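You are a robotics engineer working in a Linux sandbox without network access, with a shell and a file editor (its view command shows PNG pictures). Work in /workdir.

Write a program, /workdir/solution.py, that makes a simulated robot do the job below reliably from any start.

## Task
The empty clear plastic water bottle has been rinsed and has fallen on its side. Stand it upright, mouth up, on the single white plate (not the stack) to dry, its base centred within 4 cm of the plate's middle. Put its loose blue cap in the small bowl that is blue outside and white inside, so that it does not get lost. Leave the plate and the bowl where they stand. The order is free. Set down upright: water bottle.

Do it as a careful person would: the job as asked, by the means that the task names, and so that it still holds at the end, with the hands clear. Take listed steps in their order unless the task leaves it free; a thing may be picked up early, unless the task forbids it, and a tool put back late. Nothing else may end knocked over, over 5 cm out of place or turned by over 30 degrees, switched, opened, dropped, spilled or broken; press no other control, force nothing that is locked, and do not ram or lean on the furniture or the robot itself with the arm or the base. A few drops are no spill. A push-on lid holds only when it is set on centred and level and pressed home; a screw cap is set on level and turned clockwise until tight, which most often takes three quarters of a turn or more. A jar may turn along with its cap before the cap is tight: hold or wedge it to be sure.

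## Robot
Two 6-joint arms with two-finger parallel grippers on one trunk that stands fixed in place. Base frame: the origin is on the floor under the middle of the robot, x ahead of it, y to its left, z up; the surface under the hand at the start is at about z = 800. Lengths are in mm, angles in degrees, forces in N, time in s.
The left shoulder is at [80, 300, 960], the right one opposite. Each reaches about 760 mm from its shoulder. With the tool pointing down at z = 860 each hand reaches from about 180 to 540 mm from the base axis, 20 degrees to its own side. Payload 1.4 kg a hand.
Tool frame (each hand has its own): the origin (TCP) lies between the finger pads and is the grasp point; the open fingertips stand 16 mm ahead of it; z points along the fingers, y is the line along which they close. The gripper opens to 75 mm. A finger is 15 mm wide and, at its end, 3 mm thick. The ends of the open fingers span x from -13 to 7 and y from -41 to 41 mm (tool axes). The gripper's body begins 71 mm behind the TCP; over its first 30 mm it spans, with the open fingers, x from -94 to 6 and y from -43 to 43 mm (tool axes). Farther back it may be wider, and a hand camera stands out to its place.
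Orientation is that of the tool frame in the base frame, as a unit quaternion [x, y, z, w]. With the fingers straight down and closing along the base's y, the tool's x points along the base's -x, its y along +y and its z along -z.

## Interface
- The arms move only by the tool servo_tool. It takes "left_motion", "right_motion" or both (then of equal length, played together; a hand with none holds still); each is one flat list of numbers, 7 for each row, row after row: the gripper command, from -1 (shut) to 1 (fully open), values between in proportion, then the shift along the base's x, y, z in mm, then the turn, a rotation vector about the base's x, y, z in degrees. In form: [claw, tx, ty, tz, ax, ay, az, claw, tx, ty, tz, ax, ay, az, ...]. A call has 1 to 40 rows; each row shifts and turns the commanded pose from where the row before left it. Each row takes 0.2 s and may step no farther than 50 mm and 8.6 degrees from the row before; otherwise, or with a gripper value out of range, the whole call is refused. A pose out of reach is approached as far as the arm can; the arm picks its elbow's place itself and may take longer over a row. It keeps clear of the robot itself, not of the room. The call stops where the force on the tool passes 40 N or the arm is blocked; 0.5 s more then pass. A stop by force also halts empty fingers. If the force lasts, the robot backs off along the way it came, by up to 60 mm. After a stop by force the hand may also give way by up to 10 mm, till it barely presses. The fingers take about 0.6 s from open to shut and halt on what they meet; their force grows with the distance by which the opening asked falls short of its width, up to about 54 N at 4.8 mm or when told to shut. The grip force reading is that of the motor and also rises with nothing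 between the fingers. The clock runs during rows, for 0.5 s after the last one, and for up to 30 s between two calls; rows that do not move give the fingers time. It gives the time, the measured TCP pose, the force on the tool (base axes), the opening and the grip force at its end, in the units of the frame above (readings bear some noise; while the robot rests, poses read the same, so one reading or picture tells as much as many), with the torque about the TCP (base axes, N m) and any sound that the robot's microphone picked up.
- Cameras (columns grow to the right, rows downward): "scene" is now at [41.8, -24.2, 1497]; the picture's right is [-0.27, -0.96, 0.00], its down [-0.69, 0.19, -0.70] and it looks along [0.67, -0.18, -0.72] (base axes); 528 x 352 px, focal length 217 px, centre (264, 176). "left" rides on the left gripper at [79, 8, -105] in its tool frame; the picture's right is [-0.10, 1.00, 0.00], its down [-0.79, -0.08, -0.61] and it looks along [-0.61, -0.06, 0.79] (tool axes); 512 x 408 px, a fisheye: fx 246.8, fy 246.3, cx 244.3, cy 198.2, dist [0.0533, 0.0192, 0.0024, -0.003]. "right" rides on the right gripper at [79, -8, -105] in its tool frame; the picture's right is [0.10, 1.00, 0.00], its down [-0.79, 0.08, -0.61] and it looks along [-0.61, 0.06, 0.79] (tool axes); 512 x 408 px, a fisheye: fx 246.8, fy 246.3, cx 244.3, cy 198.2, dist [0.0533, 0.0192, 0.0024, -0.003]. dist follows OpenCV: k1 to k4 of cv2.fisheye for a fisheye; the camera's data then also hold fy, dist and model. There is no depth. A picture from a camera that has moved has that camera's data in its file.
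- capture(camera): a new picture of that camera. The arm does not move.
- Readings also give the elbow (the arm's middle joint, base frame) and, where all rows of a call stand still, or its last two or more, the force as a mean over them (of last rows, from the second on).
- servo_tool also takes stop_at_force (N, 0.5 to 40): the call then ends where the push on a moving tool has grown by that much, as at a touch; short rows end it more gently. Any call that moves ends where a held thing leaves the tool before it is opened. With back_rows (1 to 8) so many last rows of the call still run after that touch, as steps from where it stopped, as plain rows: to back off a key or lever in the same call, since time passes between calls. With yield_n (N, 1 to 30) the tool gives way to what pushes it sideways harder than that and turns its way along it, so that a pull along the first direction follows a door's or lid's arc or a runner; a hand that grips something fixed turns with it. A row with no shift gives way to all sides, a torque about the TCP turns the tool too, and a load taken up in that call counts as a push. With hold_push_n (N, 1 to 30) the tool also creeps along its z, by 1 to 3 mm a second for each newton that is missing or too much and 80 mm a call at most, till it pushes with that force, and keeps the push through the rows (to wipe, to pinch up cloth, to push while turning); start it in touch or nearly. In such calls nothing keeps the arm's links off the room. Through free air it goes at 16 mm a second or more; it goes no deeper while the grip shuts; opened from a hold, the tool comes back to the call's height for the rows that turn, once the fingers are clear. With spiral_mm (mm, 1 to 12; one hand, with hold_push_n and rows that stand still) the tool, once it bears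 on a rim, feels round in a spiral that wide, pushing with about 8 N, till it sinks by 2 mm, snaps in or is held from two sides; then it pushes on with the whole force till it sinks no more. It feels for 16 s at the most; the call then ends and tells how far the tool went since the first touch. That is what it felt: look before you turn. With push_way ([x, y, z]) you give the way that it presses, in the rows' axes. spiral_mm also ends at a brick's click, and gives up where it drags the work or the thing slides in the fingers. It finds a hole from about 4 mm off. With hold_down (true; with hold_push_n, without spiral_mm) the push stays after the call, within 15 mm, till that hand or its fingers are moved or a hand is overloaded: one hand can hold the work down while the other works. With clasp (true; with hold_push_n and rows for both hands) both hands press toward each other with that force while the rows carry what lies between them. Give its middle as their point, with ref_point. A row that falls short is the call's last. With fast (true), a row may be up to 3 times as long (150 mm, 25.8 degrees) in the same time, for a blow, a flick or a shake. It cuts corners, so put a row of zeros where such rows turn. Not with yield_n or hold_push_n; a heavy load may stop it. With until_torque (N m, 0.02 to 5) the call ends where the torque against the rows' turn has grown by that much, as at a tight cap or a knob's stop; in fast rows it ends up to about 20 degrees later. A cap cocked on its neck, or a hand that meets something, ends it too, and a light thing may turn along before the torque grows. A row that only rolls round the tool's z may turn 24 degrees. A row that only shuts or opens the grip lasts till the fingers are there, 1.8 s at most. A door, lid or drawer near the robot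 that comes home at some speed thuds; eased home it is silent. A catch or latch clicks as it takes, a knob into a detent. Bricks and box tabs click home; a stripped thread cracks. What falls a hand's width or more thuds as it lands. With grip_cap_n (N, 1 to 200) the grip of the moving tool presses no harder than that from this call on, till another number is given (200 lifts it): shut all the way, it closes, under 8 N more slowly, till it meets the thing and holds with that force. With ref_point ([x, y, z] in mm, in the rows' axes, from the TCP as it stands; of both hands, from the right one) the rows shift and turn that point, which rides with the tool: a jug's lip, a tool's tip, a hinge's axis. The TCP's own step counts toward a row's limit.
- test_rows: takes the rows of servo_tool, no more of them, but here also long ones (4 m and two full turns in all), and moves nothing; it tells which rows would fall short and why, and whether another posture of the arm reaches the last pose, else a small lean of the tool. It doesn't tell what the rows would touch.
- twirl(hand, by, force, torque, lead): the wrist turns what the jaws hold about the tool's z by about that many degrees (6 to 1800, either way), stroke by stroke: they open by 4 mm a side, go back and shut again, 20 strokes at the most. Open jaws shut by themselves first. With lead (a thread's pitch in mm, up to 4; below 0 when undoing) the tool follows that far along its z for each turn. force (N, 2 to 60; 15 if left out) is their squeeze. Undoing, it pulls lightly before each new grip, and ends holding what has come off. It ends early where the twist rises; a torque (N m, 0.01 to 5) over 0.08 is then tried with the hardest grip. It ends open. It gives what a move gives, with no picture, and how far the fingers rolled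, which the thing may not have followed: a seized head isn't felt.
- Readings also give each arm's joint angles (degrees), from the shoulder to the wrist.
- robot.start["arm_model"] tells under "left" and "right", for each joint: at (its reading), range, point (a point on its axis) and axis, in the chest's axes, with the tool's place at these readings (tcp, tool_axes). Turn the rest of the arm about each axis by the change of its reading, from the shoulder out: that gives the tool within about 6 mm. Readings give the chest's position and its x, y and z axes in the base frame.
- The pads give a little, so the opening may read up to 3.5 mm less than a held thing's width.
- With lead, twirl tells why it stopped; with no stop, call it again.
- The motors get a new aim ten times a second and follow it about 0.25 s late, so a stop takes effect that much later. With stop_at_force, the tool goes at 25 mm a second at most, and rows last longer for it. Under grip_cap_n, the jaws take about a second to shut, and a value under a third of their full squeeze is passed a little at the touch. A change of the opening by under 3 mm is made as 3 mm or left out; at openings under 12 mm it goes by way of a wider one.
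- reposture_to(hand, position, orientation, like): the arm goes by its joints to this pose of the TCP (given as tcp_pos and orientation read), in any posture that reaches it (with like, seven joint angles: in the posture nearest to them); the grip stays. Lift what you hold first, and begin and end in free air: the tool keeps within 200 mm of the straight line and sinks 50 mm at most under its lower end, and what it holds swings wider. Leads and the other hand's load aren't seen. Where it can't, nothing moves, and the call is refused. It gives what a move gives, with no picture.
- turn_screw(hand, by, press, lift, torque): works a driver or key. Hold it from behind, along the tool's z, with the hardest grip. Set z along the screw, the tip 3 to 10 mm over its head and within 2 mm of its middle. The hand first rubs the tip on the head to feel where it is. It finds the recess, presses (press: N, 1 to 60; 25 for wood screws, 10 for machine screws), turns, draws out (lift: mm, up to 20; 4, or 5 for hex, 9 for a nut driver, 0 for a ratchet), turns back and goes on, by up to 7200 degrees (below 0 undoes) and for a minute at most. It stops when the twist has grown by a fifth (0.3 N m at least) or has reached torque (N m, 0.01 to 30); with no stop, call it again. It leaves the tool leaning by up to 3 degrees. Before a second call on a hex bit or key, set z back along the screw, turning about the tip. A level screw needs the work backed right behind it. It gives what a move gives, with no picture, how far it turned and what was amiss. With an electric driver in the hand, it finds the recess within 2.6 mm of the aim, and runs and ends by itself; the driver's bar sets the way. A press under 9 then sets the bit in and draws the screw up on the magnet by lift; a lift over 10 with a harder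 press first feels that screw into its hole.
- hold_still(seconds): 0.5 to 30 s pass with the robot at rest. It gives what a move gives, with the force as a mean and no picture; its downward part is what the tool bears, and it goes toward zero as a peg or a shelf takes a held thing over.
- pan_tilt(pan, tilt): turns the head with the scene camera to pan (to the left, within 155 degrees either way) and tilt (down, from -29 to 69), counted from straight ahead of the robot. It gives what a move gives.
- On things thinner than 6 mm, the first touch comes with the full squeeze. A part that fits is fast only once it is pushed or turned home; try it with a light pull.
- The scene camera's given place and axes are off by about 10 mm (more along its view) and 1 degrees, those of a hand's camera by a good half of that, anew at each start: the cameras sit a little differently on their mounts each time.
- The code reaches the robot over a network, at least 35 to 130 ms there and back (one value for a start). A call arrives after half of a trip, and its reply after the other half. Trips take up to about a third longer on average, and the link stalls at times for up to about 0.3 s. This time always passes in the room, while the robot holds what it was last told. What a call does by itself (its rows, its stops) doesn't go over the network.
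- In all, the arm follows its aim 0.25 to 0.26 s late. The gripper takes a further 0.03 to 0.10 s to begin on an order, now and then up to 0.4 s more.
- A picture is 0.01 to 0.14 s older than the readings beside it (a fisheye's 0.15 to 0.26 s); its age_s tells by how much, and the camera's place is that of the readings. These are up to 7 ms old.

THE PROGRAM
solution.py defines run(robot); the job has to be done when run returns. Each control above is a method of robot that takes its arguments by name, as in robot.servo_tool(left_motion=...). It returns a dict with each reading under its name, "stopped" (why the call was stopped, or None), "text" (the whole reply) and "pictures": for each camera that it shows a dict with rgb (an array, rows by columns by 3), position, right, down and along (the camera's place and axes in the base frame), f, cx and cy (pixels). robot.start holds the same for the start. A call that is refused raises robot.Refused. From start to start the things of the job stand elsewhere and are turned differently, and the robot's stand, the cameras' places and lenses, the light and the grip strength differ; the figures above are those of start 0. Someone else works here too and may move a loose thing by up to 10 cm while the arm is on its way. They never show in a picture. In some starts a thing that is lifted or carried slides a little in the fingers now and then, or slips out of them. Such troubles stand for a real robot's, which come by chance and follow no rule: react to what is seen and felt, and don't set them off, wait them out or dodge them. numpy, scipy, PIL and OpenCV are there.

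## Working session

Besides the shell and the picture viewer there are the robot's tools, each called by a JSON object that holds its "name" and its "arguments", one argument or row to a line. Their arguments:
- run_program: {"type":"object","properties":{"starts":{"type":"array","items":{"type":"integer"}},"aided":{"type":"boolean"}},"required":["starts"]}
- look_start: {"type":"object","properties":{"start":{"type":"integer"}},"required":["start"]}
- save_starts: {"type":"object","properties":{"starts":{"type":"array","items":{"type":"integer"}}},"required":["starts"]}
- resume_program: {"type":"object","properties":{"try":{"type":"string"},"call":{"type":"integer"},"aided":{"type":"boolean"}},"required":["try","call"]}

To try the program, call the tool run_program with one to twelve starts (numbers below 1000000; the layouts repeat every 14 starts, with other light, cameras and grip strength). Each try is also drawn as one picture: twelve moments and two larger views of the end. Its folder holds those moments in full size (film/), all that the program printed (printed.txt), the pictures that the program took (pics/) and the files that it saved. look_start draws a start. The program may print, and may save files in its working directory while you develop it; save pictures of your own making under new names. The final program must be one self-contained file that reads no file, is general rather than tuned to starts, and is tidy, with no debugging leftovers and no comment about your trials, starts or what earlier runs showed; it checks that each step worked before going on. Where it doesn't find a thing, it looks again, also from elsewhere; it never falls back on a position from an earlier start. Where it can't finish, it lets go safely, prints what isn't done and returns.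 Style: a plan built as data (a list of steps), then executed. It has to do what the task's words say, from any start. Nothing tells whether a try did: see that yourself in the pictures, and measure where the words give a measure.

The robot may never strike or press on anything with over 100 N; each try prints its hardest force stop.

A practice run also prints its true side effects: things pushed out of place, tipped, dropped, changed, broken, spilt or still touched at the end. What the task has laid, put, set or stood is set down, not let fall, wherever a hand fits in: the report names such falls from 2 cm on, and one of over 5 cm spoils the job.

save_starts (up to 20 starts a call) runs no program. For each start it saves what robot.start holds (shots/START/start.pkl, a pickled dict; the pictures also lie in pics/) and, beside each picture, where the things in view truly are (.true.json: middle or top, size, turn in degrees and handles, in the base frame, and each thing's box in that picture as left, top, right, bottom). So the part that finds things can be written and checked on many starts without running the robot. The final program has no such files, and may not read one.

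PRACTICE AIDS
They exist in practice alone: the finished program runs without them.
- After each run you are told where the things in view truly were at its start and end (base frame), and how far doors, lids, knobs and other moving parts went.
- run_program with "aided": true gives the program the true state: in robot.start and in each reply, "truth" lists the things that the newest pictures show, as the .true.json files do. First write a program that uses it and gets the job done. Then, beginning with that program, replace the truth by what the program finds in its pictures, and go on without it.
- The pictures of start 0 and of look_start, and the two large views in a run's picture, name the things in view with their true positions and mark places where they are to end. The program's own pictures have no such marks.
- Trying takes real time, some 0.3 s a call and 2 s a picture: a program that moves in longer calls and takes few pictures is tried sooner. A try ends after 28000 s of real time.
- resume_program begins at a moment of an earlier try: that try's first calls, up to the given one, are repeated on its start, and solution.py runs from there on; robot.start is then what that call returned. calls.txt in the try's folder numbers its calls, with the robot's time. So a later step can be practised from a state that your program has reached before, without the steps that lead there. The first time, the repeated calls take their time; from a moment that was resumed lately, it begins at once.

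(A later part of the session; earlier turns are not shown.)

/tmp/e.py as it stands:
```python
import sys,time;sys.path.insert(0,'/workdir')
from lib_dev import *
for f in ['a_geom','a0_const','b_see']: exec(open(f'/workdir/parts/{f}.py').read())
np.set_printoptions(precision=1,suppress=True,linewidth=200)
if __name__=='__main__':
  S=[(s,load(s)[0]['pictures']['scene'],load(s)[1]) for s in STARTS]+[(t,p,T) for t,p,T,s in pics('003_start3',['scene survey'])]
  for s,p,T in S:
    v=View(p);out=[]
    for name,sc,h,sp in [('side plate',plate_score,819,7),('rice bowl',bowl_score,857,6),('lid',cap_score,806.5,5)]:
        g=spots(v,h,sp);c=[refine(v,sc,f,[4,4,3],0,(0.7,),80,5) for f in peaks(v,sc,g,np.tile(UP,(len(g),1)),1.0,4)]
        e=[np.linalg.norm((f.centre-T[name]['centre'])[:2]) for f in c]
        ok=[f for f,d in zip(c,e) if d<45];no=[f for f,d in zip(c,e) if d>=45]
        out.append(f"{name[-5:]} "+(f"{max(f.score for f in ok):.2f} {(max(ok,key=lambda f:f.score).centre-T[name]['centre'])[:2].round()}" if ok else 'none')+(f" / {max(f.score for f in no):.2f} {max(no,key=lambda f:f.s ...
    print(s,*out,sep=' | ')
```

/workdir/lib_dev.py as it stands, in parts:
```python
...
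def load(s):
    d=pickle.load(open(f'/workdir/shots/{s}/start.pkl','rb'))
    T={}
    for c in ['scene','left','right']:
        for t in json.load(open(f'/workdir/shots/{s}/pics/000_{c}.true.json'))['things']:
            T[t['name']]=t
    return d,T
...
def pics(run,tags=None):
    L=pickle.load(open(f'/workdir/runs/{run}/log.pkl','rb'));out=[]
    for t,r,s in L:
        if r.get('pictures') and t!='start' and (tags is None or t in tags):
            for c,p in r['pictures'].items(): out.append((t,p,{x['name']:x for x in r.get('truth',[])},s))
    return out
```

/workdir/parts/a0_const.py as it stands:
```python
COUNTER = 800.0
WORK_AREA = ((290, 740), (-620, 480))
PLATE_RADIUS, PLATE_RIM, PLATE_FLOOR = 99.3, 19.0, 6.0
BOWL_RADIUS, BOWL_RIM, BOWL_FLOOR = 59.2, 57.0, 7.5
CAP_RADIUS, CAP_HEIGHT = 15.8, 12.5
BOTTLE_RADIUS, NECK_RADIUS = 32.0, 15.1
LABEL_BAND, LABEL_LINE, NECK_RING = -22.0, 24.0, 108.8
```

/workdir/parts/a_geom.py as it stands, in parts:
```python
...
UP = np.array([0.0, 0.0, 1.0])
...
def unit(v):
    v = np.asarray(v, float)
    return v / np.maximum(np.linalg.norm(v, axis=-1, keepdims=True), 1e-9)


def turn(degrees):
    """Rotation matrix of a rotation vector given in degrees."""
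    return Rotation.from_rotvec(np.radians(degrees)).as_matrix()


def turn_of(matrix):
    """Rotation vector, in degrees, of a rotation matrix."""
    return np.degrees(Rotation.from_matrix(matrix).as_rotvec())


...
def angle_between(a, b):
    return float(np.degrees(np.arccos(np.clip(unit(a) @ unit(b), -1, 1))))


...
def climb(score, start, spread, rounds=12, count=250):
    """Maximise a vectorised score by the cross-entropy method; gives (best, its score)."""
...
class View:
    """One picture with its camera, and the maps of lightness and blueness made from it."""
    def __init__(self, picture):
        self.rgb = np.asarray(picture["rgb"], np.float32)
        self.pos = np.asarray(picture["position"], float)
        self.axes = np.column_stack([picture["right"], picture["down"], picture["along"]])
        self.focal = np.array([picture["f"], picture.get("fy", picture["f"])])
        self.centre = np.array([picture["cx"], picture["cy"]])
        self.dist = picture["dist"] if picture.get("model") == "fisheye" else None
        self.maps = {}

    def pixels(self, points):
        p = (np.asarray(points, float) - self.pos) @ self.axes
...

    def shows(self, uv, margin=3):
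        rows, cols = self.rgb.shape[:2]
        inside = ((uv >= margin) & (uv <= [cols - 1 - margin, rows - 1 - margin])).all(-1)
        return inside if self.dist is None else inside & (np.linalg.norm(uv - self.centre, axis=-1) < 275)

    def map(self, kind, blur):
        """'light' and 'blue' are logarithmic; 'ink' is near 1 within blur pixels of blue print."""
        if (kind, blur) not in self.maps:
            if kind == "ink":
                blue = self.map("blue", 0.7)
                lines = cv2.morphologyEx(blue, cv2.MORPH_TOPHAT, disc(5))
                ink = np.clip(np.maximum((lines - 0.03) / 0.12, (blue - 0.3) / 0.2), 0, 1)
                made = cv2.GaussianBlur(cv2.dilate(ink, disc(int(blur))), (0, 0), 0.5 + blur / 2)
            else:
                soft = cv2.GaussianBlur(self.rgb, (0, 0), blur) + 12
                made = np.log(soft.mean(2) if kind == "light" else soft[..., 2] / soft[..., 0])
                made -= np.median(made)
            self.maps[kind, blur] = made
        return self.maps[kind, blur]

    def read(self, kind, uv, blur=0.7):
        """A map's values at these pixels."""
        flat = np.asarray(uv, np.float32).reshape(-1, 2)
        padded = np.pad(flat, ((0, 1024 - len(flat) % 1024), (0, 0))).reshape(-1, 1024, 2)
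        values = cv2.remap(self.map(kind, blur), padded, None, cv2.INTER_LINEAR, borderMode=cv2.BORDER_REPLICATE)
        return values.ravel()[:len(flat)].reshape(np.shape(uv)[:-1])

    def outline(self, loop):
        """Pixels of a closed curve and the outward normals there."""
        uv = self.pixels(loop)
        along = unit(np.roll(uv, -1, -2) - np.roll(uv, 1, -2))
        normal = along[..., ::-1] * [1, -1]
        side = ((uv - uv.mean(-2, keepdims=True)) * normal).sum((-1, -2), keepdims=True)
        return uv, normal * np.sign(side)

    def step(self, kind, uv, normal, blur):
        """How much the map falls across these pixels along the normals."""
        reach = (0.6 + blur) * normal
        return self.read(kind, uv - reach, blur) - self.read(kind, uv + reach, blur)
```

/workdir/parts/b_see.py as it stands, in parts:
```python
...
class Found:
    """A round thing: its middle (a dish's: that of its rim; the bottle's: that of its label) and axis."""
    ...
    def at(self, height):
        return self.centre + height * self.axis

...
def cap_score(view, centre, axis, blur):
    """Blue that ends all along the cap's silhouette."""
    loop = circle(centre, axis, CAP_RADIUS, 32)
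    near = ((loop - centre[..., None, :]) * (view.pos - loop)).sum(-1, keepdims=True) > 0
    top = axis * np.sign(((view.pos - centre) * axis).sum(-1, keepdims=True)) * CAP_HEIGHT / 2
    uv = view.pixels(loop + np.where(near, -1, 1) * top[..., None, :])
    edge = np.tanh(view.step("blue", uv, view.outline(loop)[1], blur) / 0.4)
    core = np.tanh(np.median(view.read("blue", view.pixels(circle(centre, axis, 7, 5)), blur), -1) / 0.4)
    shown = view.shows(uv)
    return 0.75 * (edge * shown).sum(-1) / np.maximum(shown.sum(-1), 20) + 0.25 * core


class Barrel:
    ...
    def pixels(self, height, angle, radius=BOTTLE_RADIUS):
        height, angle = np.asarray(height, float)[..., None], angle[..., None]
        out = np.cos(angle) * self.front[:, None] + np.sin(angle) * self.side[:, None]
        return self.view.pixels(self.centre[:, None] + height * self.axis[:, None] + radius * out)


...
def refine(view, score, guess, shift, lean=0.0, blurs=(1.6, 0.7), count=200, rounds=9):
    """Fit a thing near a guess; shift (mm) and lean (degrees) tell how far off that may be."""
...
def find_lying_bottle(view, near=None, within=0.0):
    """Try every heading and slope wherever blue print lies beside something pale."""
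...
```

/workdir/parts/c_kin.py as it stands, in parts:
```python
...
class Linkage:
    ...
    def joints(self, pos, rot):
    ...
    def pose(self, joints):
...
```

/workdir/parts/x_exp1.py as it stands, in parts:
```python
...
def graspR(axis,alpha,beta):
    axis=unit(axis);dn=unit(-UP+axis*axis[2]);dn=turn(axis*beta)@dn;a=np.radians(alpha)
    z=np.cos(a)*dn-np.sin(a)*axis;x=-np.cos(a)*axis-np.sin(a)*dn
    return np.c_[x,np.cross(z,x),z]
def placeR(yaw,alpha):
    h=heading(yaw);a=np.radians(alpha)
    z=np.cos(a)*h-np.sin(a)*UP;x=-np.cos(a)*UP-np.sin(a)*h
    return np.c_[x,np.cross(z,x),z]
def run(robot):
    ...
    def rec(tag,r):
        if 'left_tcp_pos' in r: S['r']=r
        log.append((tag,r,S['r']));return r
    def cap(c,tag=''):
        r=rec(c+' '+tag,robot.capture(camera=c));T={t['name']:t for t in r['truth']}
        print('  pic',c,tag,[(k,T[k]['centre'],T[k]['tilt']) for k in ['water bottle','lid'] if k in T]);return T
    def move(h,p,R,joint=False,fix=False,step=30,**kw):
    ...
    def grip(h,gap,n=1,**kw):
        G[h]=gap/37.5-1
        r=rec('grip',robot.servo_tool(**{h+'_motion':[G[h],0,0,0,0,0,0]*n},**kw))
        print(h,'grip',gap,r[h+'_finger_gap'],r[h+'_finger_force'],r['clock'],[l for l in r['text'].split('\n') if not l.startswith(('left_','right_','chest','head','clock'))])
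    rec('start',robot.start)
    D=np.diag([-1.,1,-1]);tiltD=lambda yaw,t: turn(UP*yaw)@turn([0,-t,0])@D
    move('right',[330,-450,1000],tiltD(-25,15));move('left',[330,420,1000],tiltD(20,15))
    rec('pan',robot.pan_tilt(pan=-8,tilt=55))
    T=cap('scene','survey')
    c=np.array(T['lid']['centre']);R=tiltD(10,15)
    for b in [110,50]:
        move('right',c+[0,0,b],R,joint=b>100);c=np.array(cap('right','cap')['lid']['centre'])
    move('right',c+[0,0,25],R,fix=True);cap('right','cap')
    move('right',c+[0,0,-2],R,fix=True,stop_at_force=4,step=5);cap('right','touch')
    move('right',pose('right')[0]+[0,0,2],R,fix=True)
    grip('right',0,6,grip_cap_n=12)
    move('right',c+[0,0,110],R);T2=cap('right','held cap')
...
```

```bash
cd /workdir; cat >> parts/b_see.py <<'E'


def finger_edges(gap):
    """Points along the silhouette of both fingers, in the tool frame, and its direction at them."""
    corners = np.array(FINGER_OUTLINE) + [0, gap / 2, 0]
    points, along = [], []
    for a, b, count in zip(corners, corners[1:], (12, 3, 3, 8, 8)):
        points.append(a + (b - a) * (np.arange(count)[:, None] + 0.5) / count)
        along.append(np.tile(unit(b - a), (count, 1)))
    points, along = np.vstack(points), np.vstack(along)
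    return np.vstack([points, points * [1, -1, 1]]), np.vstack([along, -along * [1, -1, 1]])


def mount_error(views, gap):
    """How far a hand's camera sits from its given place, from views (in the tool frame) of its own fingers."""
    points, along = finger_edges(gap)

    def score(shift, blur):
        total = 0
        for view in views:
            moved = points - shift[:, None]
            uv = view.pixels(moved)
            edge = np.tanh(-view.step("light", uv, unit(view.pixels(moved + along) - uv)[..., ::-1] * [1, -1], blur) / 0.3)
            total += np.maximum(edge, -0.5 * edge).mean(-1)
        return total / len(views)

    rough, _ = climb(lambda x: score(x, 2.0), np.zeros(3), [6, 6, 7], 8, 400)
    return climb(lambda x: score(x, 0.7), rough, [1.5, 1.5, 1.5], 7)
E
cat >> parts/a0_const.py <<'E'
FINGER_OUTLINE = ((-38, 0, -30), (-6.6, 0, 15.2), (3.8, 0.5, 16.6), (5, 2.5, 15.6), (5, 7.8, -12), (5, 23, -48))
E
cat >> lib_dev.py <<'E'
def handpose(s,h):
    from scipy.spatial.transform import Rotation
    return np.array(s[h+'_tcp_pos']),Rotation.from_quat(s[h+'_orientation']).as_matrix()
E
cat > /tmp/i.py <<'E'
__name__='x';exec(open('/tmp/e.py').read())
def analyse(run):
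  L=pickle.load(open(f'runs/{run}/log.pkl','rb'));d=L[0][1];M={}
  for h in ['left','right']:
    v=View(d['pictures'][h]);p,R=handpose(d,h);v.pos=R.T@(v.pos-p);v.axes=R.T@v.axes;M[h]=mount_error([v],75)[0];print(h,M[h])
  for t,p,T,s in pics(run):
    h=t.split()[0]
    if h=='scene': continue
    v=View(p);tp,R=handpose(s,h);v.pos=v.pos+R@M[h];out=[]
    for name,sc,z,lean in [('side plate',plate_score,819,4),('rice bowl',bowl_score,857,4),('lid',cap_score,None,0)]:
        if name not in T: continue
        c=np.array(T[name]['centre']);c[2]=z or c[2]
        if not v.shows(v.pixels(c),25) or np.linalg.norm(c-v.pos)>350: continue
        f=refine(v,sc,Found(c),10,lean,(3.0,1.6,0.7),300,10)
        if f.score>0.4: out.append(f"{name[-5:]} {f.score:.2f} {f.centre-c}"+(f" n{np.degrees(f.axis[:2])}" if lean else ''))
    print(t,tp.round(),*out,sep=' | ')
for r in sys.argv[1:]: analyse(r)
E
python3 /tmp/i.py 002_start1 003_start3
```

```text
left [-0.6 -1.7  1.2]
right [-1.2  2.1  5.5]
left | [488.  72. 990.] | plate 0.65 [  8.4 -16.1  11.9] n[0.2 5.5]
left | [498.  83. 940.] | plate 0.59 [  5.5 -12.6  11.3] n[-0.2  5.6]
left | [516.  93. 902.] | plate 0.53 [ 5.8 -9.7  8.8] n[0.2 6.3]
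right | [ 448. -201.  934.] |  bowl 0.94 [-1.3 -0.  -0.6] n[ 0.5 -0.1] | lid 0.78 [ 0.7  1.3 -8.4]
right | [ 454. -200.  870.] | plate 0.62 [ 4.7  6.9 -3.6] n[ 0.5 -2.7] | lid 0.75 [-1.5  0.8 -2.4]
left [-6.3  9.4  9.1]
right [ 9.5 -3.8 -8.7]
right cap | [ 400. -200.  920.] | plate 0.76 [-0.2  5.2  2.8] n[-1.9 -0.9] |  bowl 0.60 [ 26.2  -8.8 -13.6] n[-9.3 15.2] | lid 0.78 [ 10.4   6.6 -11.8]
right cap | [ 403. -200.  861.] | plate 0.69 [-0.1  2.9  2.6] n[-1.6 -0.8] |  bowl 0.57 [ 32.1 -14.8 -14.4] n[-4.7  4.8] | lid 0.69 [ 7.9  4.2 -7.3]
right cap | [ 398. -200.  831.] | plate 0.61 [ 2.4 21.9 -5.9] n[-2.2 -2.7] |  bowl 0.52 [ 43.5 -22.2 -13.2] n[-3.8  3.3] | lid 0.58 [ 7.6  5.7 -5.9]
right touch | [ 400. -199.  819.] | plate 0.58 [ 3.9 21.9 -4.8] n[-2.1 -2.7] |  bowl 0.45 [2.4 4.3 5.7] n[-2.7 -2.4] | lid 0.43 [ 10.2   6.3 -29.1]
right held cap | [ 401. -200.  910.] | plate 0.90 [0.4 3.7 2.9] n[-2.1 -1.3] |  bowl 0.76 [6.9 1.5 1.4] n[-1.7  0.7] | lid 0.51 [ 8.7  4.4 -5.1]
right bowl | [ 472. -295.  917.] |  bowl 0.63 [ 5.3 -1.   1.7] n[-1.6  1.2] | lid 0.45 [ 26.7   1.3 -20.8]
right bowl | [ 475. -294.  875.] |  bowl 0.57 [4.8 0.4 0.9] n[-1.2  2.1] | lid 0.46 [ 4.8 -0.2 -0.1]
right in bowl | [ 471. -295.  852.] |  bowl 0.58 [3.6 0.1 2.3] n[-1.3  0.9] | lid 0.48 [ 4.9 -0.5 -0.8]
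right after | [ 474. -294.  911.] |  bowl 0.62 [ 4.7 -0.6  1.4] n[-1.2  1.3] | lid 0.69 [ 12.3  -1.1 -10.4]
left view | [446. 118. 956.] | plate 0.71 [ 3.2 -7.9 -4.8] n[1.  2.2]
left pre | [471. 117. 903.] | plate 0.52 [-0.2 -0.4 -2. ] n[ 0.1 -2.4]
left pre | [481. 122. 881.] | plate 0.45 [  1.8 -17.5 -29.2] n[-1.5 -5.6]
left at | [485. 131. 839.]
left gripped | [485. 131. 838.]
left lifted | [462. 130. 897.] | plate 0.42 [  3.9 -14.    1.8] n[ 2.4 -5.4]
left upright | [433. -57. 951.] |  bowl 0.55 [  6.3 -14.6   7.2] n[-1.5  0.7] | lid 0.64 [-33.   -8.2  37. ]
right upright | [ 376. -258.  937.] | plate 0.90 [0.  3.1 5.3] n[-1.8 -0.1] |  bowl 0.74 [4.8 8.4 2.6] n[-1.  -0.6] | lid 0.70 [11.1 11.9 -8.3]
left down | [433. -57. 927.] |  bowl 0.47 [ 14.4 -22.8   7.4] n[-0.  -6.7] | lid 0.50 [  9.4 -11.1  25.7]
right down | [ 376. -258.  937.] | plate 0.89 [0.5 2.4 5.8] n[-1.9 -0.1] |  bowl 0.74 [5.  7.5 3.2] n[-1.  -0.9] | lid 0.70 [12.  11.8 -9. ]
left open | [434. -56. 926.]
left back | [381. -12. 935.]
right end | [ 376. -258.  937.] | plate 0.85 [0.9 3.6 5.1] n[-1.9 -0.7] |  bowl 0.74 [5.1 7.6 3.2] n[-1.2 -0.6] | lid 0.70 [11.4 11.2 -8. ]
```

```bash
cd /workdir; python3 - <<'E'
s=open('parts/a_geom.py').read()
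s=s.replace('''        self.maps = {}
''','''        self.maps = {}
        self.hidden = np.zeros(self.rgb.shape[:2], np.uint8)
''')
a=s.index('    def shows');b=s.index('    def map(')
s=s[:a]+'''    def rays(self, uv):
        flat = (uv - self.centre) / self.focal
        r = np.linalg.norm(flat, axis=-1, keepdims=True) + 1e-9
        t = np.linspace(0, 1.5, 300)
        t = np.arctan(r) if self.dist is None else np.interp(r, t * np.polyval([*self.dist[::-1], 1], t * t), t)
        return np.concatenate([flat / r * np.sin(t), np.cos(t)], -1) @ self.axes.T

    def hide(self, points):
        """Leave out the part of the picture that the hull of these points covers."""
        cv2.fillConvexPoly(self.hidden, cv2.convexHull(np.round(self.pixels(points)).astype(np.int32)), 1)

    def shows(self, uv):
        rows, cols = self.hidden.shape
        spot = np.clip(uv, 2, [cols - 3, rows - 3])
        shown = (spot == uv).all(-1) & (self.hidden[spot[..., 1].astype(int), spot[..., 0].astype(int)] == 0)
        return shown if self.dist is None else shown & (np.linalg.norm(uv - self.centre, axis=-1) < 275)

'''+s[b:]
s=s.replace('''            else:
                soft = cv2''','''            elif kind == "tint":
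                soft = cv2.GaussianBlur(self.rgb, (0, 0), blur) + 12
                made = (soft[..., 2] - soft[..., 0] * np.median(soft[..., 2] / soft[..., 0])) / np.median(soft)
            else:
                soft = cv2''')
s=s.replace("""'light' and 'blue' are logarithmic; 'ink'""","""'light' and 'blue' are logarithmic, 'tint' is linear blue, 'ink'""")
open('parts/a_geom.py','w').write(s)
s=open('parts/b_see.py').read()
s=s.replace('''np.tanh(view.step("blue", uv, view.outline(loop)[1], blur) / 0.4)''','''np.tanh(view.step("tint", uv, view.outline(loop)[1], blur) / 0.4)''')
s+='''

def hide_hand(view, pos, rot, gap):
    """Mask the hand's own fingers and body in its camera's view."""
    finger = np.array([[-8, -1, 17], [6, 4, 17], [6, -1, 17], [7, 10, -12], [7, 26, -48], [7, 26, -72],
                       [-62, -1, -64], [7, -1, -72]]) + [0, gap / 2, 0]
    body = np.array([[x, y, z] for x, z in ((7, -60), (-20, -58), (0, -110), (-94, -75)) for y in (-55, 0, 55)])
    for part in (finger[:4], finger[[0, 2, 3, 4, 5, 6, 7]]):
        view.hide(pos + part @ rot.T)
        view.hide(pos + (part * [1, -1, 1]) @ rot.T)
    view.hide(pos + body @ rot.T)


def room_turn(view):
    """The small turn of the camera that makes the room's straight edges plumb and level, and its doubt (degrees)."""
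    grey = np.clip(128 + 80 * view.map("light", 0.7), 0, 255).astype(np.uint8)
    lines = cv2.createLineSegmentDetector(cv2.LSD_REFINE_STD, 1.0, 0.6, 1.0).detect(grey)[0]
    ends = np.zeros((0, 2, 2)) if lines is None else lines.reshape(-1, 2, 2).astype(float)
    length = np.linalg.norm(ends[:, 0] - ends[:, 1], axis=1)
    keep = (length > 14) & view.shows(ends).all(-1) & view.shows(ends.mean(1))
    rays, length = view.rays(ends[keep]), np.minimum(length[keep], 70)
    plane, middle = unit(np.cross(rays[:, 0], rays[:, 1])), unit(rays.sum(1))
    lever = np.sqrt(np.maximum(1 - middle ** 2, 0.05)) * np.radians(0.5 + 18 / length)[:, None]

    def misses(turns):
        return np.abs(np.einsum("nij,mj->nmi", turn(turns), plane)) / lever

    def score(turns, width):
        return (np.exp(-0.5 * (misses(turns).min(-1) / width) ** 2) * length).sum(-1) / 30 - (turns ** 2).sum(-1) / 50

    rough, _ = climb(lambda t: score(t, 1.5), np.zeros(3), [4, 4, 4], 6, 400)
    best, _ = climb(lambda t: score(t, 1.0), rough, [1, 1, 1], 6)
    miss = misses(best[None])[0]
    fits, family = miss.min(-1) < 1.5, miss.argmin(-1)
    slope = np.radians(np.cross(plane, np.eye(3)[family]) / lever[np.arange(len(lever)), family, None])[fits]
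    return best, np.sqrt(np.diag(np.linalg.inv(slope.T @ slope + np.eye(3) / 25)))
'''
open('parts/b_see.py','w').write(s)
s=open('/tmp/i.py').read()
s=s.replace("out=[]\n","hide_hand(v,tp,R,s[h+'_finger_gap']);w,dw=room_turn(v);out=[f'{w} +-{dw}'];W=turn(w);v.pos=tp+W@(v.pos-tp);v.axes=W@v.axes\n")
s=s.replace("f=refine(v,sc,Found(c),10,lean,(3.0,1.6,0.7),300,10)","f=refine(v,sc,Found(c),8,lean/2,(3.0,1.6,0.7),200,8)")
s=s.replace("    print(t,","""    if h=='left' and 'water bottle' in T and T['water bottle']['tilt']>60:
        c=find_lying_bottle(v,np.array(T['water bottle']['centre']),50)
        if c: f=c[0];out.append(f"bottle {f.score:.2f} {f.at(16)-T['water bottle']['centre']} {angle_between(f.axis,UP):.1f}/{T['water bottle']['tilt']} yaw {np.degrees(np.arctan2(f.axis[1],f.axis[0])):.1f}")
    print(t,""")
open('/tmp/i.py','w').write(s)
E
python3 /tmp/i.py 002_start1 003_start3
```

```text
left [-0.6 -1.7  1.2]
right [-1.2  2.1  5.5]Traceback (most recent call last):
  File "/tmp/i.py", line 20, in <module>
    for r in sys.argv[1:]: analyse(r)
                           ~~~~~~~^^^
  File "/tmp/i.py", line 13, in analyse
    if not v.shows(v.pixels(c),25) or np.linalg.norm(c-v.pos)>350: continue
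           ~~~~~~~^^^^^^^^^^^^^^^^
TypeError: View.shows() takes 2 positional arguments but 3 were given
```

```bash
cd /workdir; sed -i 's/v.shows(v.pixels(c),25)/v.shows(v.pixels(c))/' /tmp/i.py; python3 /tmp/i.py 002_start1 003_start3
```

```text
left [-0.6 -1.7  1.2]
right [-1.2  2.1  5.5]
left | [488.  72. 990.] | [ 3.1  2.4 -0.7] +-[0.2 0.3 0.2] | plate 0.68 [ 1.2 -7.9  7.7] n[2.8 1.9] | bottle 0.64 [-0.7 -7.8  7.1] 102.0/103 yaw -91.6
left | [498.  83. 940.] | [ 3.5  2.9 -1. ] +-[0.2 0.3 0.3] | plate 0.69 [-1.5 -7.6  4.7] n[1.4 2. ] | bottle 0.62 [-3.1 -5.9  6.5] 102.4/103 yaw -91.4
left | [516.  93. 902.] | [ 3.5  3.6 -0.7] +-[0.2 0.5 0.3] | plate 0.60 [-0.6 -5.5  6.3] n[5.2 2.3] | bottle 0.59 [-3.5 -5.1  6.4] 102.9/103 yaw -91.5
right | [ 448. -201.  934.] | [ 0.4 -1.2  0.5] +-[0.6 0.2 0.3] |  bowl 0.94 [ 1.9  0.9 -1. ] n[-0.4 -0.5] | lid 0.82 [ 5.   2.4 -9.7]
right | [ 454. -200.  870.] | [ 1.  -1.9  0.9] +-[0.5 0.4 0.4] | plate 0.77 [-0.3 -0.3  8.3] n[-1.2 -1.9] |  bowl 0.94 [ 1.   1.3 -1.7] n[-0.8 -0.9] | lid 0.82 [ 4.5  2.4 -7.6]
left [-6.3  9.4  9.1]
right [ 9.5 -3.8 -8.7]
right cap | [ 400. -200.  920.] | [-0.1  1.2 -1.1] +-[0.2 0.3 0.2] | plate 0.83 [0.5 4.2 1.9] n[-0.6 -0.8] |  bowl 0.79 [ 9.   0.6 -5.4] n[-1.7  1.6] | lid 0.75 [ 6.1  5.5 -8.5]
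right cap | [ 403. -200.  861.] | [-1.2  1.3 -0.9] +-[0.3 0.2 0.2] | plate 0.83 [ 1.1  2.4 -1.6] n[-0.5  0.3] |  bowl 0.92 [ 9.  -1.7 -0.6] n[-0.8  1.7] | lid 0.69 [ 6.1  2.7 -6.7]
right cap | [ 398. -200.  831.] | [-0.1  1.9 -1. ] +-[0.3 0.3 0.2] | plate 0.94 [ 4.1 18.8 -6.3] n[-0.1 -2.5] | lid 0.60 [ 6.2  5.2 -5.4]
right touch | [ 400. -199.  819.] | [-0.2  2.  -0.9] +-[0.3 0.2 0.2] | plate 0.93 [ 5.9 20.4 -6.6] n[ 0.2 -2.5] |  bowl 0.89 [4.6 2.1 0.5] n[0.7 1. ] | lid 0.53 [ 7.   3.5 -4.2]
right held cap | [ 401. -200.  910.] | [-0.3  0.9 -0.7] +-[0.3 0.3 0.2] | plate 0.93 [0.1 1.  3.9] n[-0.8 -0.1] |  bowl 0.75 [5.  0.4 0.7] n[-0.8  0.8] | lid 0.62 [ 7.1  3.2 -4. ]
right bowl | [ 472. -295.  917.] | [ 0.4  1.2 -1.3] +-[0.3 0.3 0.6] | plate 0.97 [ 5.4 -1.2  2.9] n[-0.3 -0.8] |  bowl 0.65 [ 4.  -0.6  1.8] n[-0.1  1.1] | lid 0.52 [ 4.9 -0.2 -1.7]
right bowl | [ 475. -294.  875.] | [ 0.3  1.3 -1.1] +-[0.3 0.3 0.4] |  bowl 0.65 [4.3 0.3 1. ] n[-0.1  1.2] | lid 0.50 [ 4.9 -0.6 -0.7]
right in bowl | [ 471. -295.  852.] | [ 0.6  0.4 -6. ] +-[0.3 0.2 0.7] |  bowl 0.73 [ 3.3 -0.7  2.2] n[-0.8  0.4] | lid 0.50 [ 4.9 -1.1 -1.2]
right after | [ 474. -294.  911.] | [ 0.3  1.  -0.8] +-[0.3 0.3 0.4] | plate 0.97 [ 3.5 -1.3  1.9] n[-0.6 -0.7] |  bowl 0.62 [ 3.6 -0.5  1.4] n[-0.2  0.8] | lid 0.66 [ 7.7 -1.1 -6.7]
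left view | [446. 118. 956.] | [-0.6  0.4  1.9] +-[0.2 0.3 0.2] | plate 0.86 [ 8.3 -9.8 -6.6] n[-1.1  1.8] | bottle 0.70 [ 2.1 -1.4  7.1] 89.7/91 yaw -91.2
left pre | [471. 117. 903.] | [ 0.  -0.7  2.4] +-[0.3 0.4 0.3] | bottle 0.79 [3.4 1.  5.9] 90.7/91 yaw -90.6
left pre | [481. 122. 881.] | [-0.2  0.5  1.8] +-[0.2 0.3 0.2] | bottle 0.75 [3.2 0.8 4.8] 90.6/91 yaw -91.2
left at | [485. 131. 839.] | [ 0.4 -0.1  2.8] +-[0.3 0.4 0.3] | bottle 0.42 [2.9 0.2 3.1] 90.9/91 yaw -90.5
left gripped | [485. 131. 838.] | [0.1 0.5 2.2] +-[0.3 0.4 0.3] | bottle 0.27 [ 2.7 26.5 -1.9] 92.2/91 yaw 91.8
left lifted | [462. 130. 897.] | [-0.2  1.4  1.7] +-[0.2 0.2 0.3] | bottle 0.24 [  0.7  -7.3 -78.2] 89.4/83 yaw -98.7
left upright | [433. -57. 951.] | [ 0.1  1.6 -0.8] +-[0.1 0.2 0.2] |  bowl 0.56 [  0.5 -13.8   5.8] n[0.2 0.4] | lid 0.55 [ 1.2 -4.1 34.9]
right upright | [ 376. -258.  937.] | [-0.1  1.5 -1.4] +-[0.2 0.3 0.3] | plate 0.95 [0.4 1.6 4.2] n[-0.4  0.1] |  bowl 0.75 [2.  5.7 0. ] n[ 0.6 -0.7] | lid 0.65 [ 5.3  7.9 -8.5]
left down | [433. -57. 927.] | [-0.2  0.8 -0.7] +-[0.1 0.2 0.2] | plate 0.84 [ 7.9 -6.2  9. ] n[ 0.5 -1.7] |  bowl 0.46 [ 7.6 -9.5  7.8] n[ 0.4 -6.1] | lid 0.51 [-13.6  -5.   41.9]
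right down | [ 376. -258.  937.] | [-0.1  1.7 -1.2] +-[0.2 0.3 0.3] | plate 0.94 [-0.2  1.3  4.4] n[-0.3  0. ] |  bowl 0.74 [2.  5.3 0.4] n[ 0.4 -0.4] | lid 0.65 [ 4.8  7.2 -7.7]
left open | [434. -56. 926.] | [-0.1  1.8  0.9] +-[0.1 0.2 0.2] | plate 0.70 [ 1.8 -2.  10.2] n[ 1.  -2.1] | bottle 0.06 [ 24.4 -24.7   5.9] 88.4/90 yaw -0.9
left back | [381. -12. 935.] | [-0.2  1.4 -0.4] +-[0.1 0.2 0.2] | plate 0.76 [1.1 2.5 7.9] n[ 0.3 -0.4] | bottle 0.13 [-24.1 -19.8   4. ] 77.3/90 yaw -18.1
right end | [ 376. -258.  937.] | [-0.1  1.4 -1.4] +-[0.2 0.3 0.3] | plate 0.89 [0.8 1.6 4.8] n[-1.  -0.4] |  bowl 0.74 [2.1 5.1 0.8] n[ 0.2 -0.3] | lid 0.65 [ 5.6  7.1 -7.9]
```

```bash
cd /workdir; python3 - <<'E'
s=open('parts/x_exp1.py').read()
s=s[:s.index("    T=cap('scene','survey')")]
s+='''    def jtest(h):
        for sg in [1,-1,1,-1]:
            p0,R0=pose(h);q0=K[h].joints(p0,R0);dq=sg*np.array([3,-3,4,3,3,3.])
            p,R=K[h].pose(q0+dq)
            row=[G[h],*((p-p0)/2),*(turn_of(R@R0.T)/2)]
            C[h]=(C[h][0]+p-p0,R@R0.T@C[h][1])
            r=rec('j',robot.servo_tool(**{h+'_motion':[float(x) for x in row*2]}));q1=K[h].joints(*pose(h))
            print(h,'lost',np.round((dq-(q1-q0))*np.sign(dq),2),end=' ')
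            if sg<0:
                rec('j',robot.hold_still(seconds=1));print('creep',np.round(K[h].joints(*pose(h))-q1,2),end='')
            print()
    move('left',[500,110,950],graspR([0,-1,0],10,28),joint=True);jtest('left')
    move('left',[480,60,1000],placeR(-30,10),joint=True);jtest('left')
    move('left',[330,420,1000],tiltD(20,15),joint=True)
    R=tiltD(0,20);c=[t for t in robot.start['truth'] if t['name']=='lid'][0]['centre']
    move('right',[c[0],c[1],930],R,joint=True);jtest('right')
    grip('right',50)
    move('right',[c[0],c[1],835],R)
    for n in [4,4,4]:
        r=rec('p',robot.servo_tool(right_motion=[G['right'],0,0,0,0,0,0]*n,hold_push_n=2,push_way=[0,0,-1]))
        print(r['right_tcp_pos'],r['right_wrist_force'],r['clock'],r['stopped'],[l for l in r['text'].split('\\n') if not l.startswith(('left_','right_','chest','head','clock','truth'))])
    for dz in [0,-3,-3,3,3,3,3,3,3,3,3]:
        r=rec('p',robot.servo_tool(right_motion=[G['right'],0,0,dz,0,0,0]));print(dz,r['right_tcp_pos'],r['right_wrist_force'])
'''
open('parts/x_exp2.py','w').write(s)
E
cat parts/a_geom.py parts/c_kin.py parts/x_exp2.py > solution.py
```

```text
(no output)
```

{"name": "run_program", "arguments": {
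  "starts": [1,8],
  "aided": true
}}

```text
start 1: the program ran to its end; ended at 65 s after 41 calls; force stops 0; side effects: none; picture: runs/004_start1/film.png
truly, at the start (base frame, mm): water bottle middle [535.0, 103.0, 843.0], turned 141.0 degrees; side plate middle [538.0, 46.0, 810.0], turned 144.0 degrees; lid middle [450.0, -200.0, 806.0], turned -90.0 degrees; rice bowl middle [481.0, -373.0, 829.0], turned -103.0 degrees; sink stopper middle [530.0, 280.0, 813.0], turned 0.0 degrees; top left unit drawer middle [499.0, 605.0, 689.0], slid to 0.0 (shut 0.0, open 273.0); sesame oil bottle middle [766.0, 491.0, 870.0], turned -30.0 degrees; bottle cap middle [766.0, 491.0, 917.0], turned -30.0 degrees; blue colander middle [801.0, -396.0, 860.0], turned -90.0 degrees; top right unit drawer middle [499.0, -675.0, 688.0], slid to 0.0 (shut 0.0, open 273.0); vinegar bottle middle [821.0, 449.0, 880.0], turned -20.0 degrees
truly, at the end (base frame, mm): water bottle middle [535.0, 103.0, 843.0], turned 141.0 degrees; side plate middle [538.0, 46.0, 810.0], turned 144.0 degrees; lid middle [450.0, -200.0, 806.0], turned -90.0 degrees; rice bowl middle [481.0, -373.0, 829.0], turned -103.0 degrees; sink stopper middle [530.0, 280.0, 813.0], turned 0.0 degrees; right sink cupboard door middle [389.0, -219.0, 435.0], turned to 0.0 degrees (shut 0.0, open 108.0); top left unit drawer middle [499.0, 605.0, 689.0], slid to 0.0 (shut 0.0, open 273.0); blue colander middle [801.0, -396.0, 860.0], turned -90.0 degrees; bottle cap middle [766.0, 491.0, 917.0], turned -30.0 degrees
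truly, parts that move: top left unit drawer slides from 0 (shut) to 273 (open) mm: 0 at the start, 0 to 0 on the way, 0 at the end; top right unit drawer slides from 0 (shut) to 273 (open) mm: 0 at the start, 0 to 0 on the way, 0 at the end; right sink cupboard door turns from 0 (shut) to 108 (open) degrees: 0 at the start, 0 to 0 on the way, 0 at the end
 F [4.1, 1.2, 1.4] gap 75.0 0.1 None 3.9
left [500. 110. 950.] err [-2.4  1.6  1.8] [-0.6 -0.   0.6] dq [ 0.1 -0.8  0.6  0.  -0.3 -0.7] slack 24 F [-5.6, 3.8, -2.6] gap 75.0 0.2 None 10.8
left lost [ 0.32  1.64  0.7   0.28  0.23 -0.6 ] 
left lost [0.19 1.85 1.2  0.13 1.27 0.07] creep [-0.02  0.03 -0.09  0.07  0.01 -0.02]
left lost [0.15 1.8  1.2  0.03 1.11 0.45] 
left lost [ 0.24  1.63  1.04 -0.02  1.05  0.63] creep [ 0.01 -0.   -0.05  0.04 -0.11  0.07]
left [ 480.   60. 1000.] err [ 0.8 -0.5 -3.4] [0.6 0.5 0.1] dq [-0.1  0.5 -0.4  0.6  0.3  0.2] slack 28 F [3.2, -2.5, 0.8] gap 75.0 0.1 None 25.3
left lost [ 0.13 -0.08 -0.17  0.82  0.43  0.31] 
left lost [0.5  1.24 0.76 0.81 0.48 0.37] creep [ 0.   -0.03 -0.02  0.05  0.    0.  ]
left lost [0.43 1.06 0.78 0.57 0.82 0.58] 
left lost [0.39 1.09 0.8  0.88 0.71 0.5 ] creep [-0.11 -0.07  0.02 -0.03 -0.07  0.02]
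left [ 330.  420. 1000.] err [-0.1 -1.1 -3.7] [-0.2  0.6 -0.2] dq [-0.3  0.4  0.4 -0.2  0.1  0. ] slack 13 F [2.5, -0.9, -1.2] gap 75.0 0.0 None 38.1
right [ 450. -200.  930.] err [-3.3 -0.9  1.3] [0.1 0.4 0.4] dq [-0.1 -0.5  0.3  0.5  0.3 -0.4] slack 30 F [-2.4, -1.0, -0.8] gap 75.0 0.1 None 41.4
right lost [ 0.07  1.1   0.32  0.9   0.67 -0.06] 
right lost [0.28 1.48 0.81 0.58 0.6  0.48] creep [ 0.01 -0.08  0.1  -0.13 -0.03 -0.  ]
right lost [0.6  1.23 0.81 0.47 0.47 0.55] 
right lost [0.48 1.16 0.96 0.43 0.68 0.47] creep [-0.    0.02 -0.03  0.01  0.   -0.  ]
right grip 50 50.0 0.1 50.0 ["right joints allow a turn about the tool's z of: [100.0, -130.0]"]
right [ 450. -200.  835.] err [2.2 1.8 5.8] [ 0.3 -0.4  0.1] dq [ 0.1 -0.4 -0.7  0.7  0.2  0.1] slack 50 F [-0.3, 0.3, 2.9] gap 50.0 0.1 None 51.4
[451.2, -198.2, 829.4] [-1.1, -0.7, 2.2] 52.9 None ["right joints allow a turn about the tool's z of: [100.0, -140.0]"]
[451.6, -197.9, 817.7] [-0.5, -0.4, 2.6] 54.3 None ["right joints allow a turn about the tool's z of: [100.0, -140.0]"]
[452.1, -198.2, 815.6] [0.4, 1.2, 6.3] 55.8 None ["right joints allow a turn about the tool's z of: [100.0, -140.0]"]
0 [452.1, -198.2, 815.6] [0.4, 0.7, 5.8]
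-3 [452.1, -198.2, 815.4] [0.5, 0.7, 7.3]
-3 [452.2, -198.3, 815.3] [-0.6, 0.8, 7.8]
3 [452.2, -198.3, 815.4] [-0.5, 1.1, 6.8]
3 [452.1, -198.3, 815.6] [-0.2, 0.8, 4.9]
3 [452.1, -198.3, 815.7] [0.1, 1.6, 3.9]
3 [452.0, -198.0, 816.0] [0.7, 1.4, 1.7]
3 [452.0, -198.0, 816.1] [-0.3, -0.1, -0.1]
3 [451.8, -198.3, 816.4] [0.1, 0.1, -1.7]
3 [449.2, -198.8, 816.6] [-0.1, 0.4, -2.4]
3 [447.5, -199.4, 816.9] [1.8, 2.1, -3.5]

start 8: the program ran to its end; ended at 63 s after 41 calls; force stops 0; side effects: none; picture: runs/004_start8/film.png
truly, at the start (base frame, mm): water bottle middle [532.0, 87.0, 836.0], turned -180.0 degrees; side plate middle [567.0, -74.0, 810.0], turned -145.0 degrees; lid middle [450.0, -250.0, 806.0], turned -90.0 degrees; rice bowl middle [504.0, -385.0, 829.0], turned 138.0 degrees; sink stopper middle [530.0, 230.0, 813.0], turned 0.0 degrees; top left unit drawer middle [499.0, 555.0, 689.0], slid to 0.0 (shut 0.0, open 273.0); sesame oil bottle middle [766.0, 441.0, 870.0], turned -30.0 degrees; bottle cap middle [766.0, 441.0, 917.0], turned -30.0 degrees; blue colander middle [801.0, -446.0, 860.0], turned -90.0 degrees; second left unit drawer middle [499.0, 555.0, 555.0], slid to 0.0 (shut 0.0, open 273.0); vinegar bottle middle [821.0, 399.0, 880.0], turned -20.0 degrees; bottle cap middle [821.0, 399.0, 954.0], turned -20.0 degrees; chilli oil bottle middle [813.0, 456.0, 877.0], turned -50.0 degrees; bottle cap middle [813.0, 456.0, 930.0], turned -50.0 degrees
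truly, at the end (base frame, mm): water bottle middle [532.0, 87.0, 836.0], turned -180.0 degrees; side plate middle [567.0, -74.0, 810.0], turned -145.0 degrees; lid middle [450.0, -250.0, 806.0], turned -90.0 degrees; rice bowl middle [504.0, -385.0, 829.0], turned 138.0 degrees; sink stopper middle [530.0, 230.0, 813.0], turned 0.0 degrees; top left unit drawer middle [499.0, 555.0, 689.0], slid to 0.0 (shut 0.0, open 273.0); right sink cupboard door middle [389.0, -269.0, 435.0], turned to 0.0 degrees (shut 0.0, open 108.0); blue colander middle [801.0, -446.0, 860.0], turned -90.0 degrees; bottle cap middle [766.0, 441.0, 917.0], turned -30.0 degrees
truly, parts that move: top left unit drawer slides from 0 (shut) to 273 (open) mm: 0 at the start, 0 to 0 on the way, 0 at the end; second left unit drawer slides from 0 (shut) to 273 (open) mm: 0 at the start, 0 to 0 on the way, 0 at the end; top right unit drawer slides from 0 (shut) to 273 (open) mm: 0 at the start, 0 to 0 on the way, 0 at the end; right sink cupboard door turns from 0 (shut) to 108 (open) degrees: 0 at the start, 0 to 0 on the way, 0 at the end
, -1.5, -5.0] gap 75.1 0.2 None 3.8
left [500. 110. 950.] err [-2.3  0.7  1.4] [-0.4  0.2  0.3] dq [ 0.  -0.5  0.3  0.3 -0.3 -0.4] slack 23 F [-4.7, 4.9, -2.2] gap 75.1 0.2 None 10.5
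left lost [0.33 1.18 0.28 0.69 0.11 0.13] 
left lost [0.41 1.29 0.31 0.89 0.54 0.67] creep [-0.01  0.2  -0.09 -0.08 -0.   -0.1 ]
left lost [0.5  0.99 0.14 0.56 0.49 0.55] 
left lost [0.39 1.19 0.36 0.42 0.77 0.34] creep [-0.13  0.09 -0.15 -0.04 -0.01  0.06]
left [ 480.   60. 1000.] err [-0.1 -1.3 -3.7] [ 0.6  0.4 -0.2] dq [-0.2  0.5 -0.2  0.4  0.1  0.3] slack 28 F [2.5, -1.3, -2.3] gap 75.1 0.1 None 25.1
left lost [ 0.21 -0.12  0.24  0.38  0.13  0.44] 
left lost [0.4  0.87 0.9  0.88 0.46 0.72] creep [-0.05  0.02  0.11 -0.31  0.12 -0.05]
left lost [0.2  1.   0.56 1.32 0.81 0.84] 
left lost [0.36 1.16 0.82 1.31 0.56 0.6 ] creep [-0.18 -0.02  0.03 -0.01  0.02 -0.02]
left [ 330.  420. 1000.] err [ 0.  -1.9 -3.6] [-0.1  0.5 -0. ] dq [-0.4  0.2  0.5 -0.3  0.3 -0.4] slack 13 F [3.1, -0.2, 0.2] gap 75.1 0.1 None 37.5
right [ 450. -250.  930.] err [-0.2  1.3  5. ] [ 0.5 -0.5  0.4] dq [-0.  -0.7 -0.1  0.2  0.6 -0.3] slack 32 F [2.5, -0.9, 2.0] gap 75.1 0.1 None 40.3
right lost [ 0.12  0.96 -0.44  1.01  0.81 -0.04] 
right lost [ 0.31  0.69 -0.07  1.68  0.65  0.38] creep [-0.    0.04 -0.08  0.04  0.   -0.  ]
right lost [0.59 1.12 0.5  1.12 0.27 0.61] 
right lost [0.45 1.34 0.99 0.48 0.36 0.6 ] creep [-0.01  0.02 -0.03  0.01 -0.02  0.11]
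right grip 50 50.0 0.1 48.5 ["right joints allow a turn about the tool's z of: [110.0, -130.0]"]
right [ 450. -250.  835.] err [1.4 1.6 7.1] [ 0.2 -0.5 -0.1] dq [ 0.1 -0.8 -0.5  0.8  0.1  0.3] slack 52 F [0.9, 0.1, 1.7] gap 50.0 0.0 None 49.9
[451.3, -248.1, 830.0] [0.0, -0.9, 2.5] 51.5 None ["right joints allow a turn about the tool's z of: [110.0, -130.0]"]
[451.6, -247.8, 819.7] [1.0, 0.3, 2.0] 52.8 None ["right joints allow a turn about the tool's z of: [110.0, -130.0]"]
[452.0, -248.0, 809.2] [-3.4, -0.4, 4.5] 54.2 None ["right joints allow a turn about the tool's z of: [110.0, -130.0]"]
0 [452.1, -248.2, 809.3] [-0.7, 0.8, 3.1]
-3 [452.1, -248.0, 809.3] [-0.8, -0.3, 5.0]
-3 [452.1, -248.1, 809.3] [-0.1, 0.5, 6.4]
3 [452.1, -248.1, 809.3] [-1.1, 0.2, 5.3]
3 [452.1, -248.1, 809.3] [-1.5, 0.3, 2.9]
3 [452.1, -248.1, 809.4] [-1.3, -0.6, 1.4]
3 [452.1, -248.1, 809.4] [-0.4, -0.2, -0.4]
3 [451.4, -248.0, 809.4] [-1.4, 0.2, -2.9]
3 [449.4, -248.4, 809.5] [-1.5, -0.4, -2.3]
3 [445.2, -249.1, 810.7] [-0.7, 0.7, -2.6]
3 [446.2, -249.1, 813.5] [0.0, 0.8, -2.3]
```

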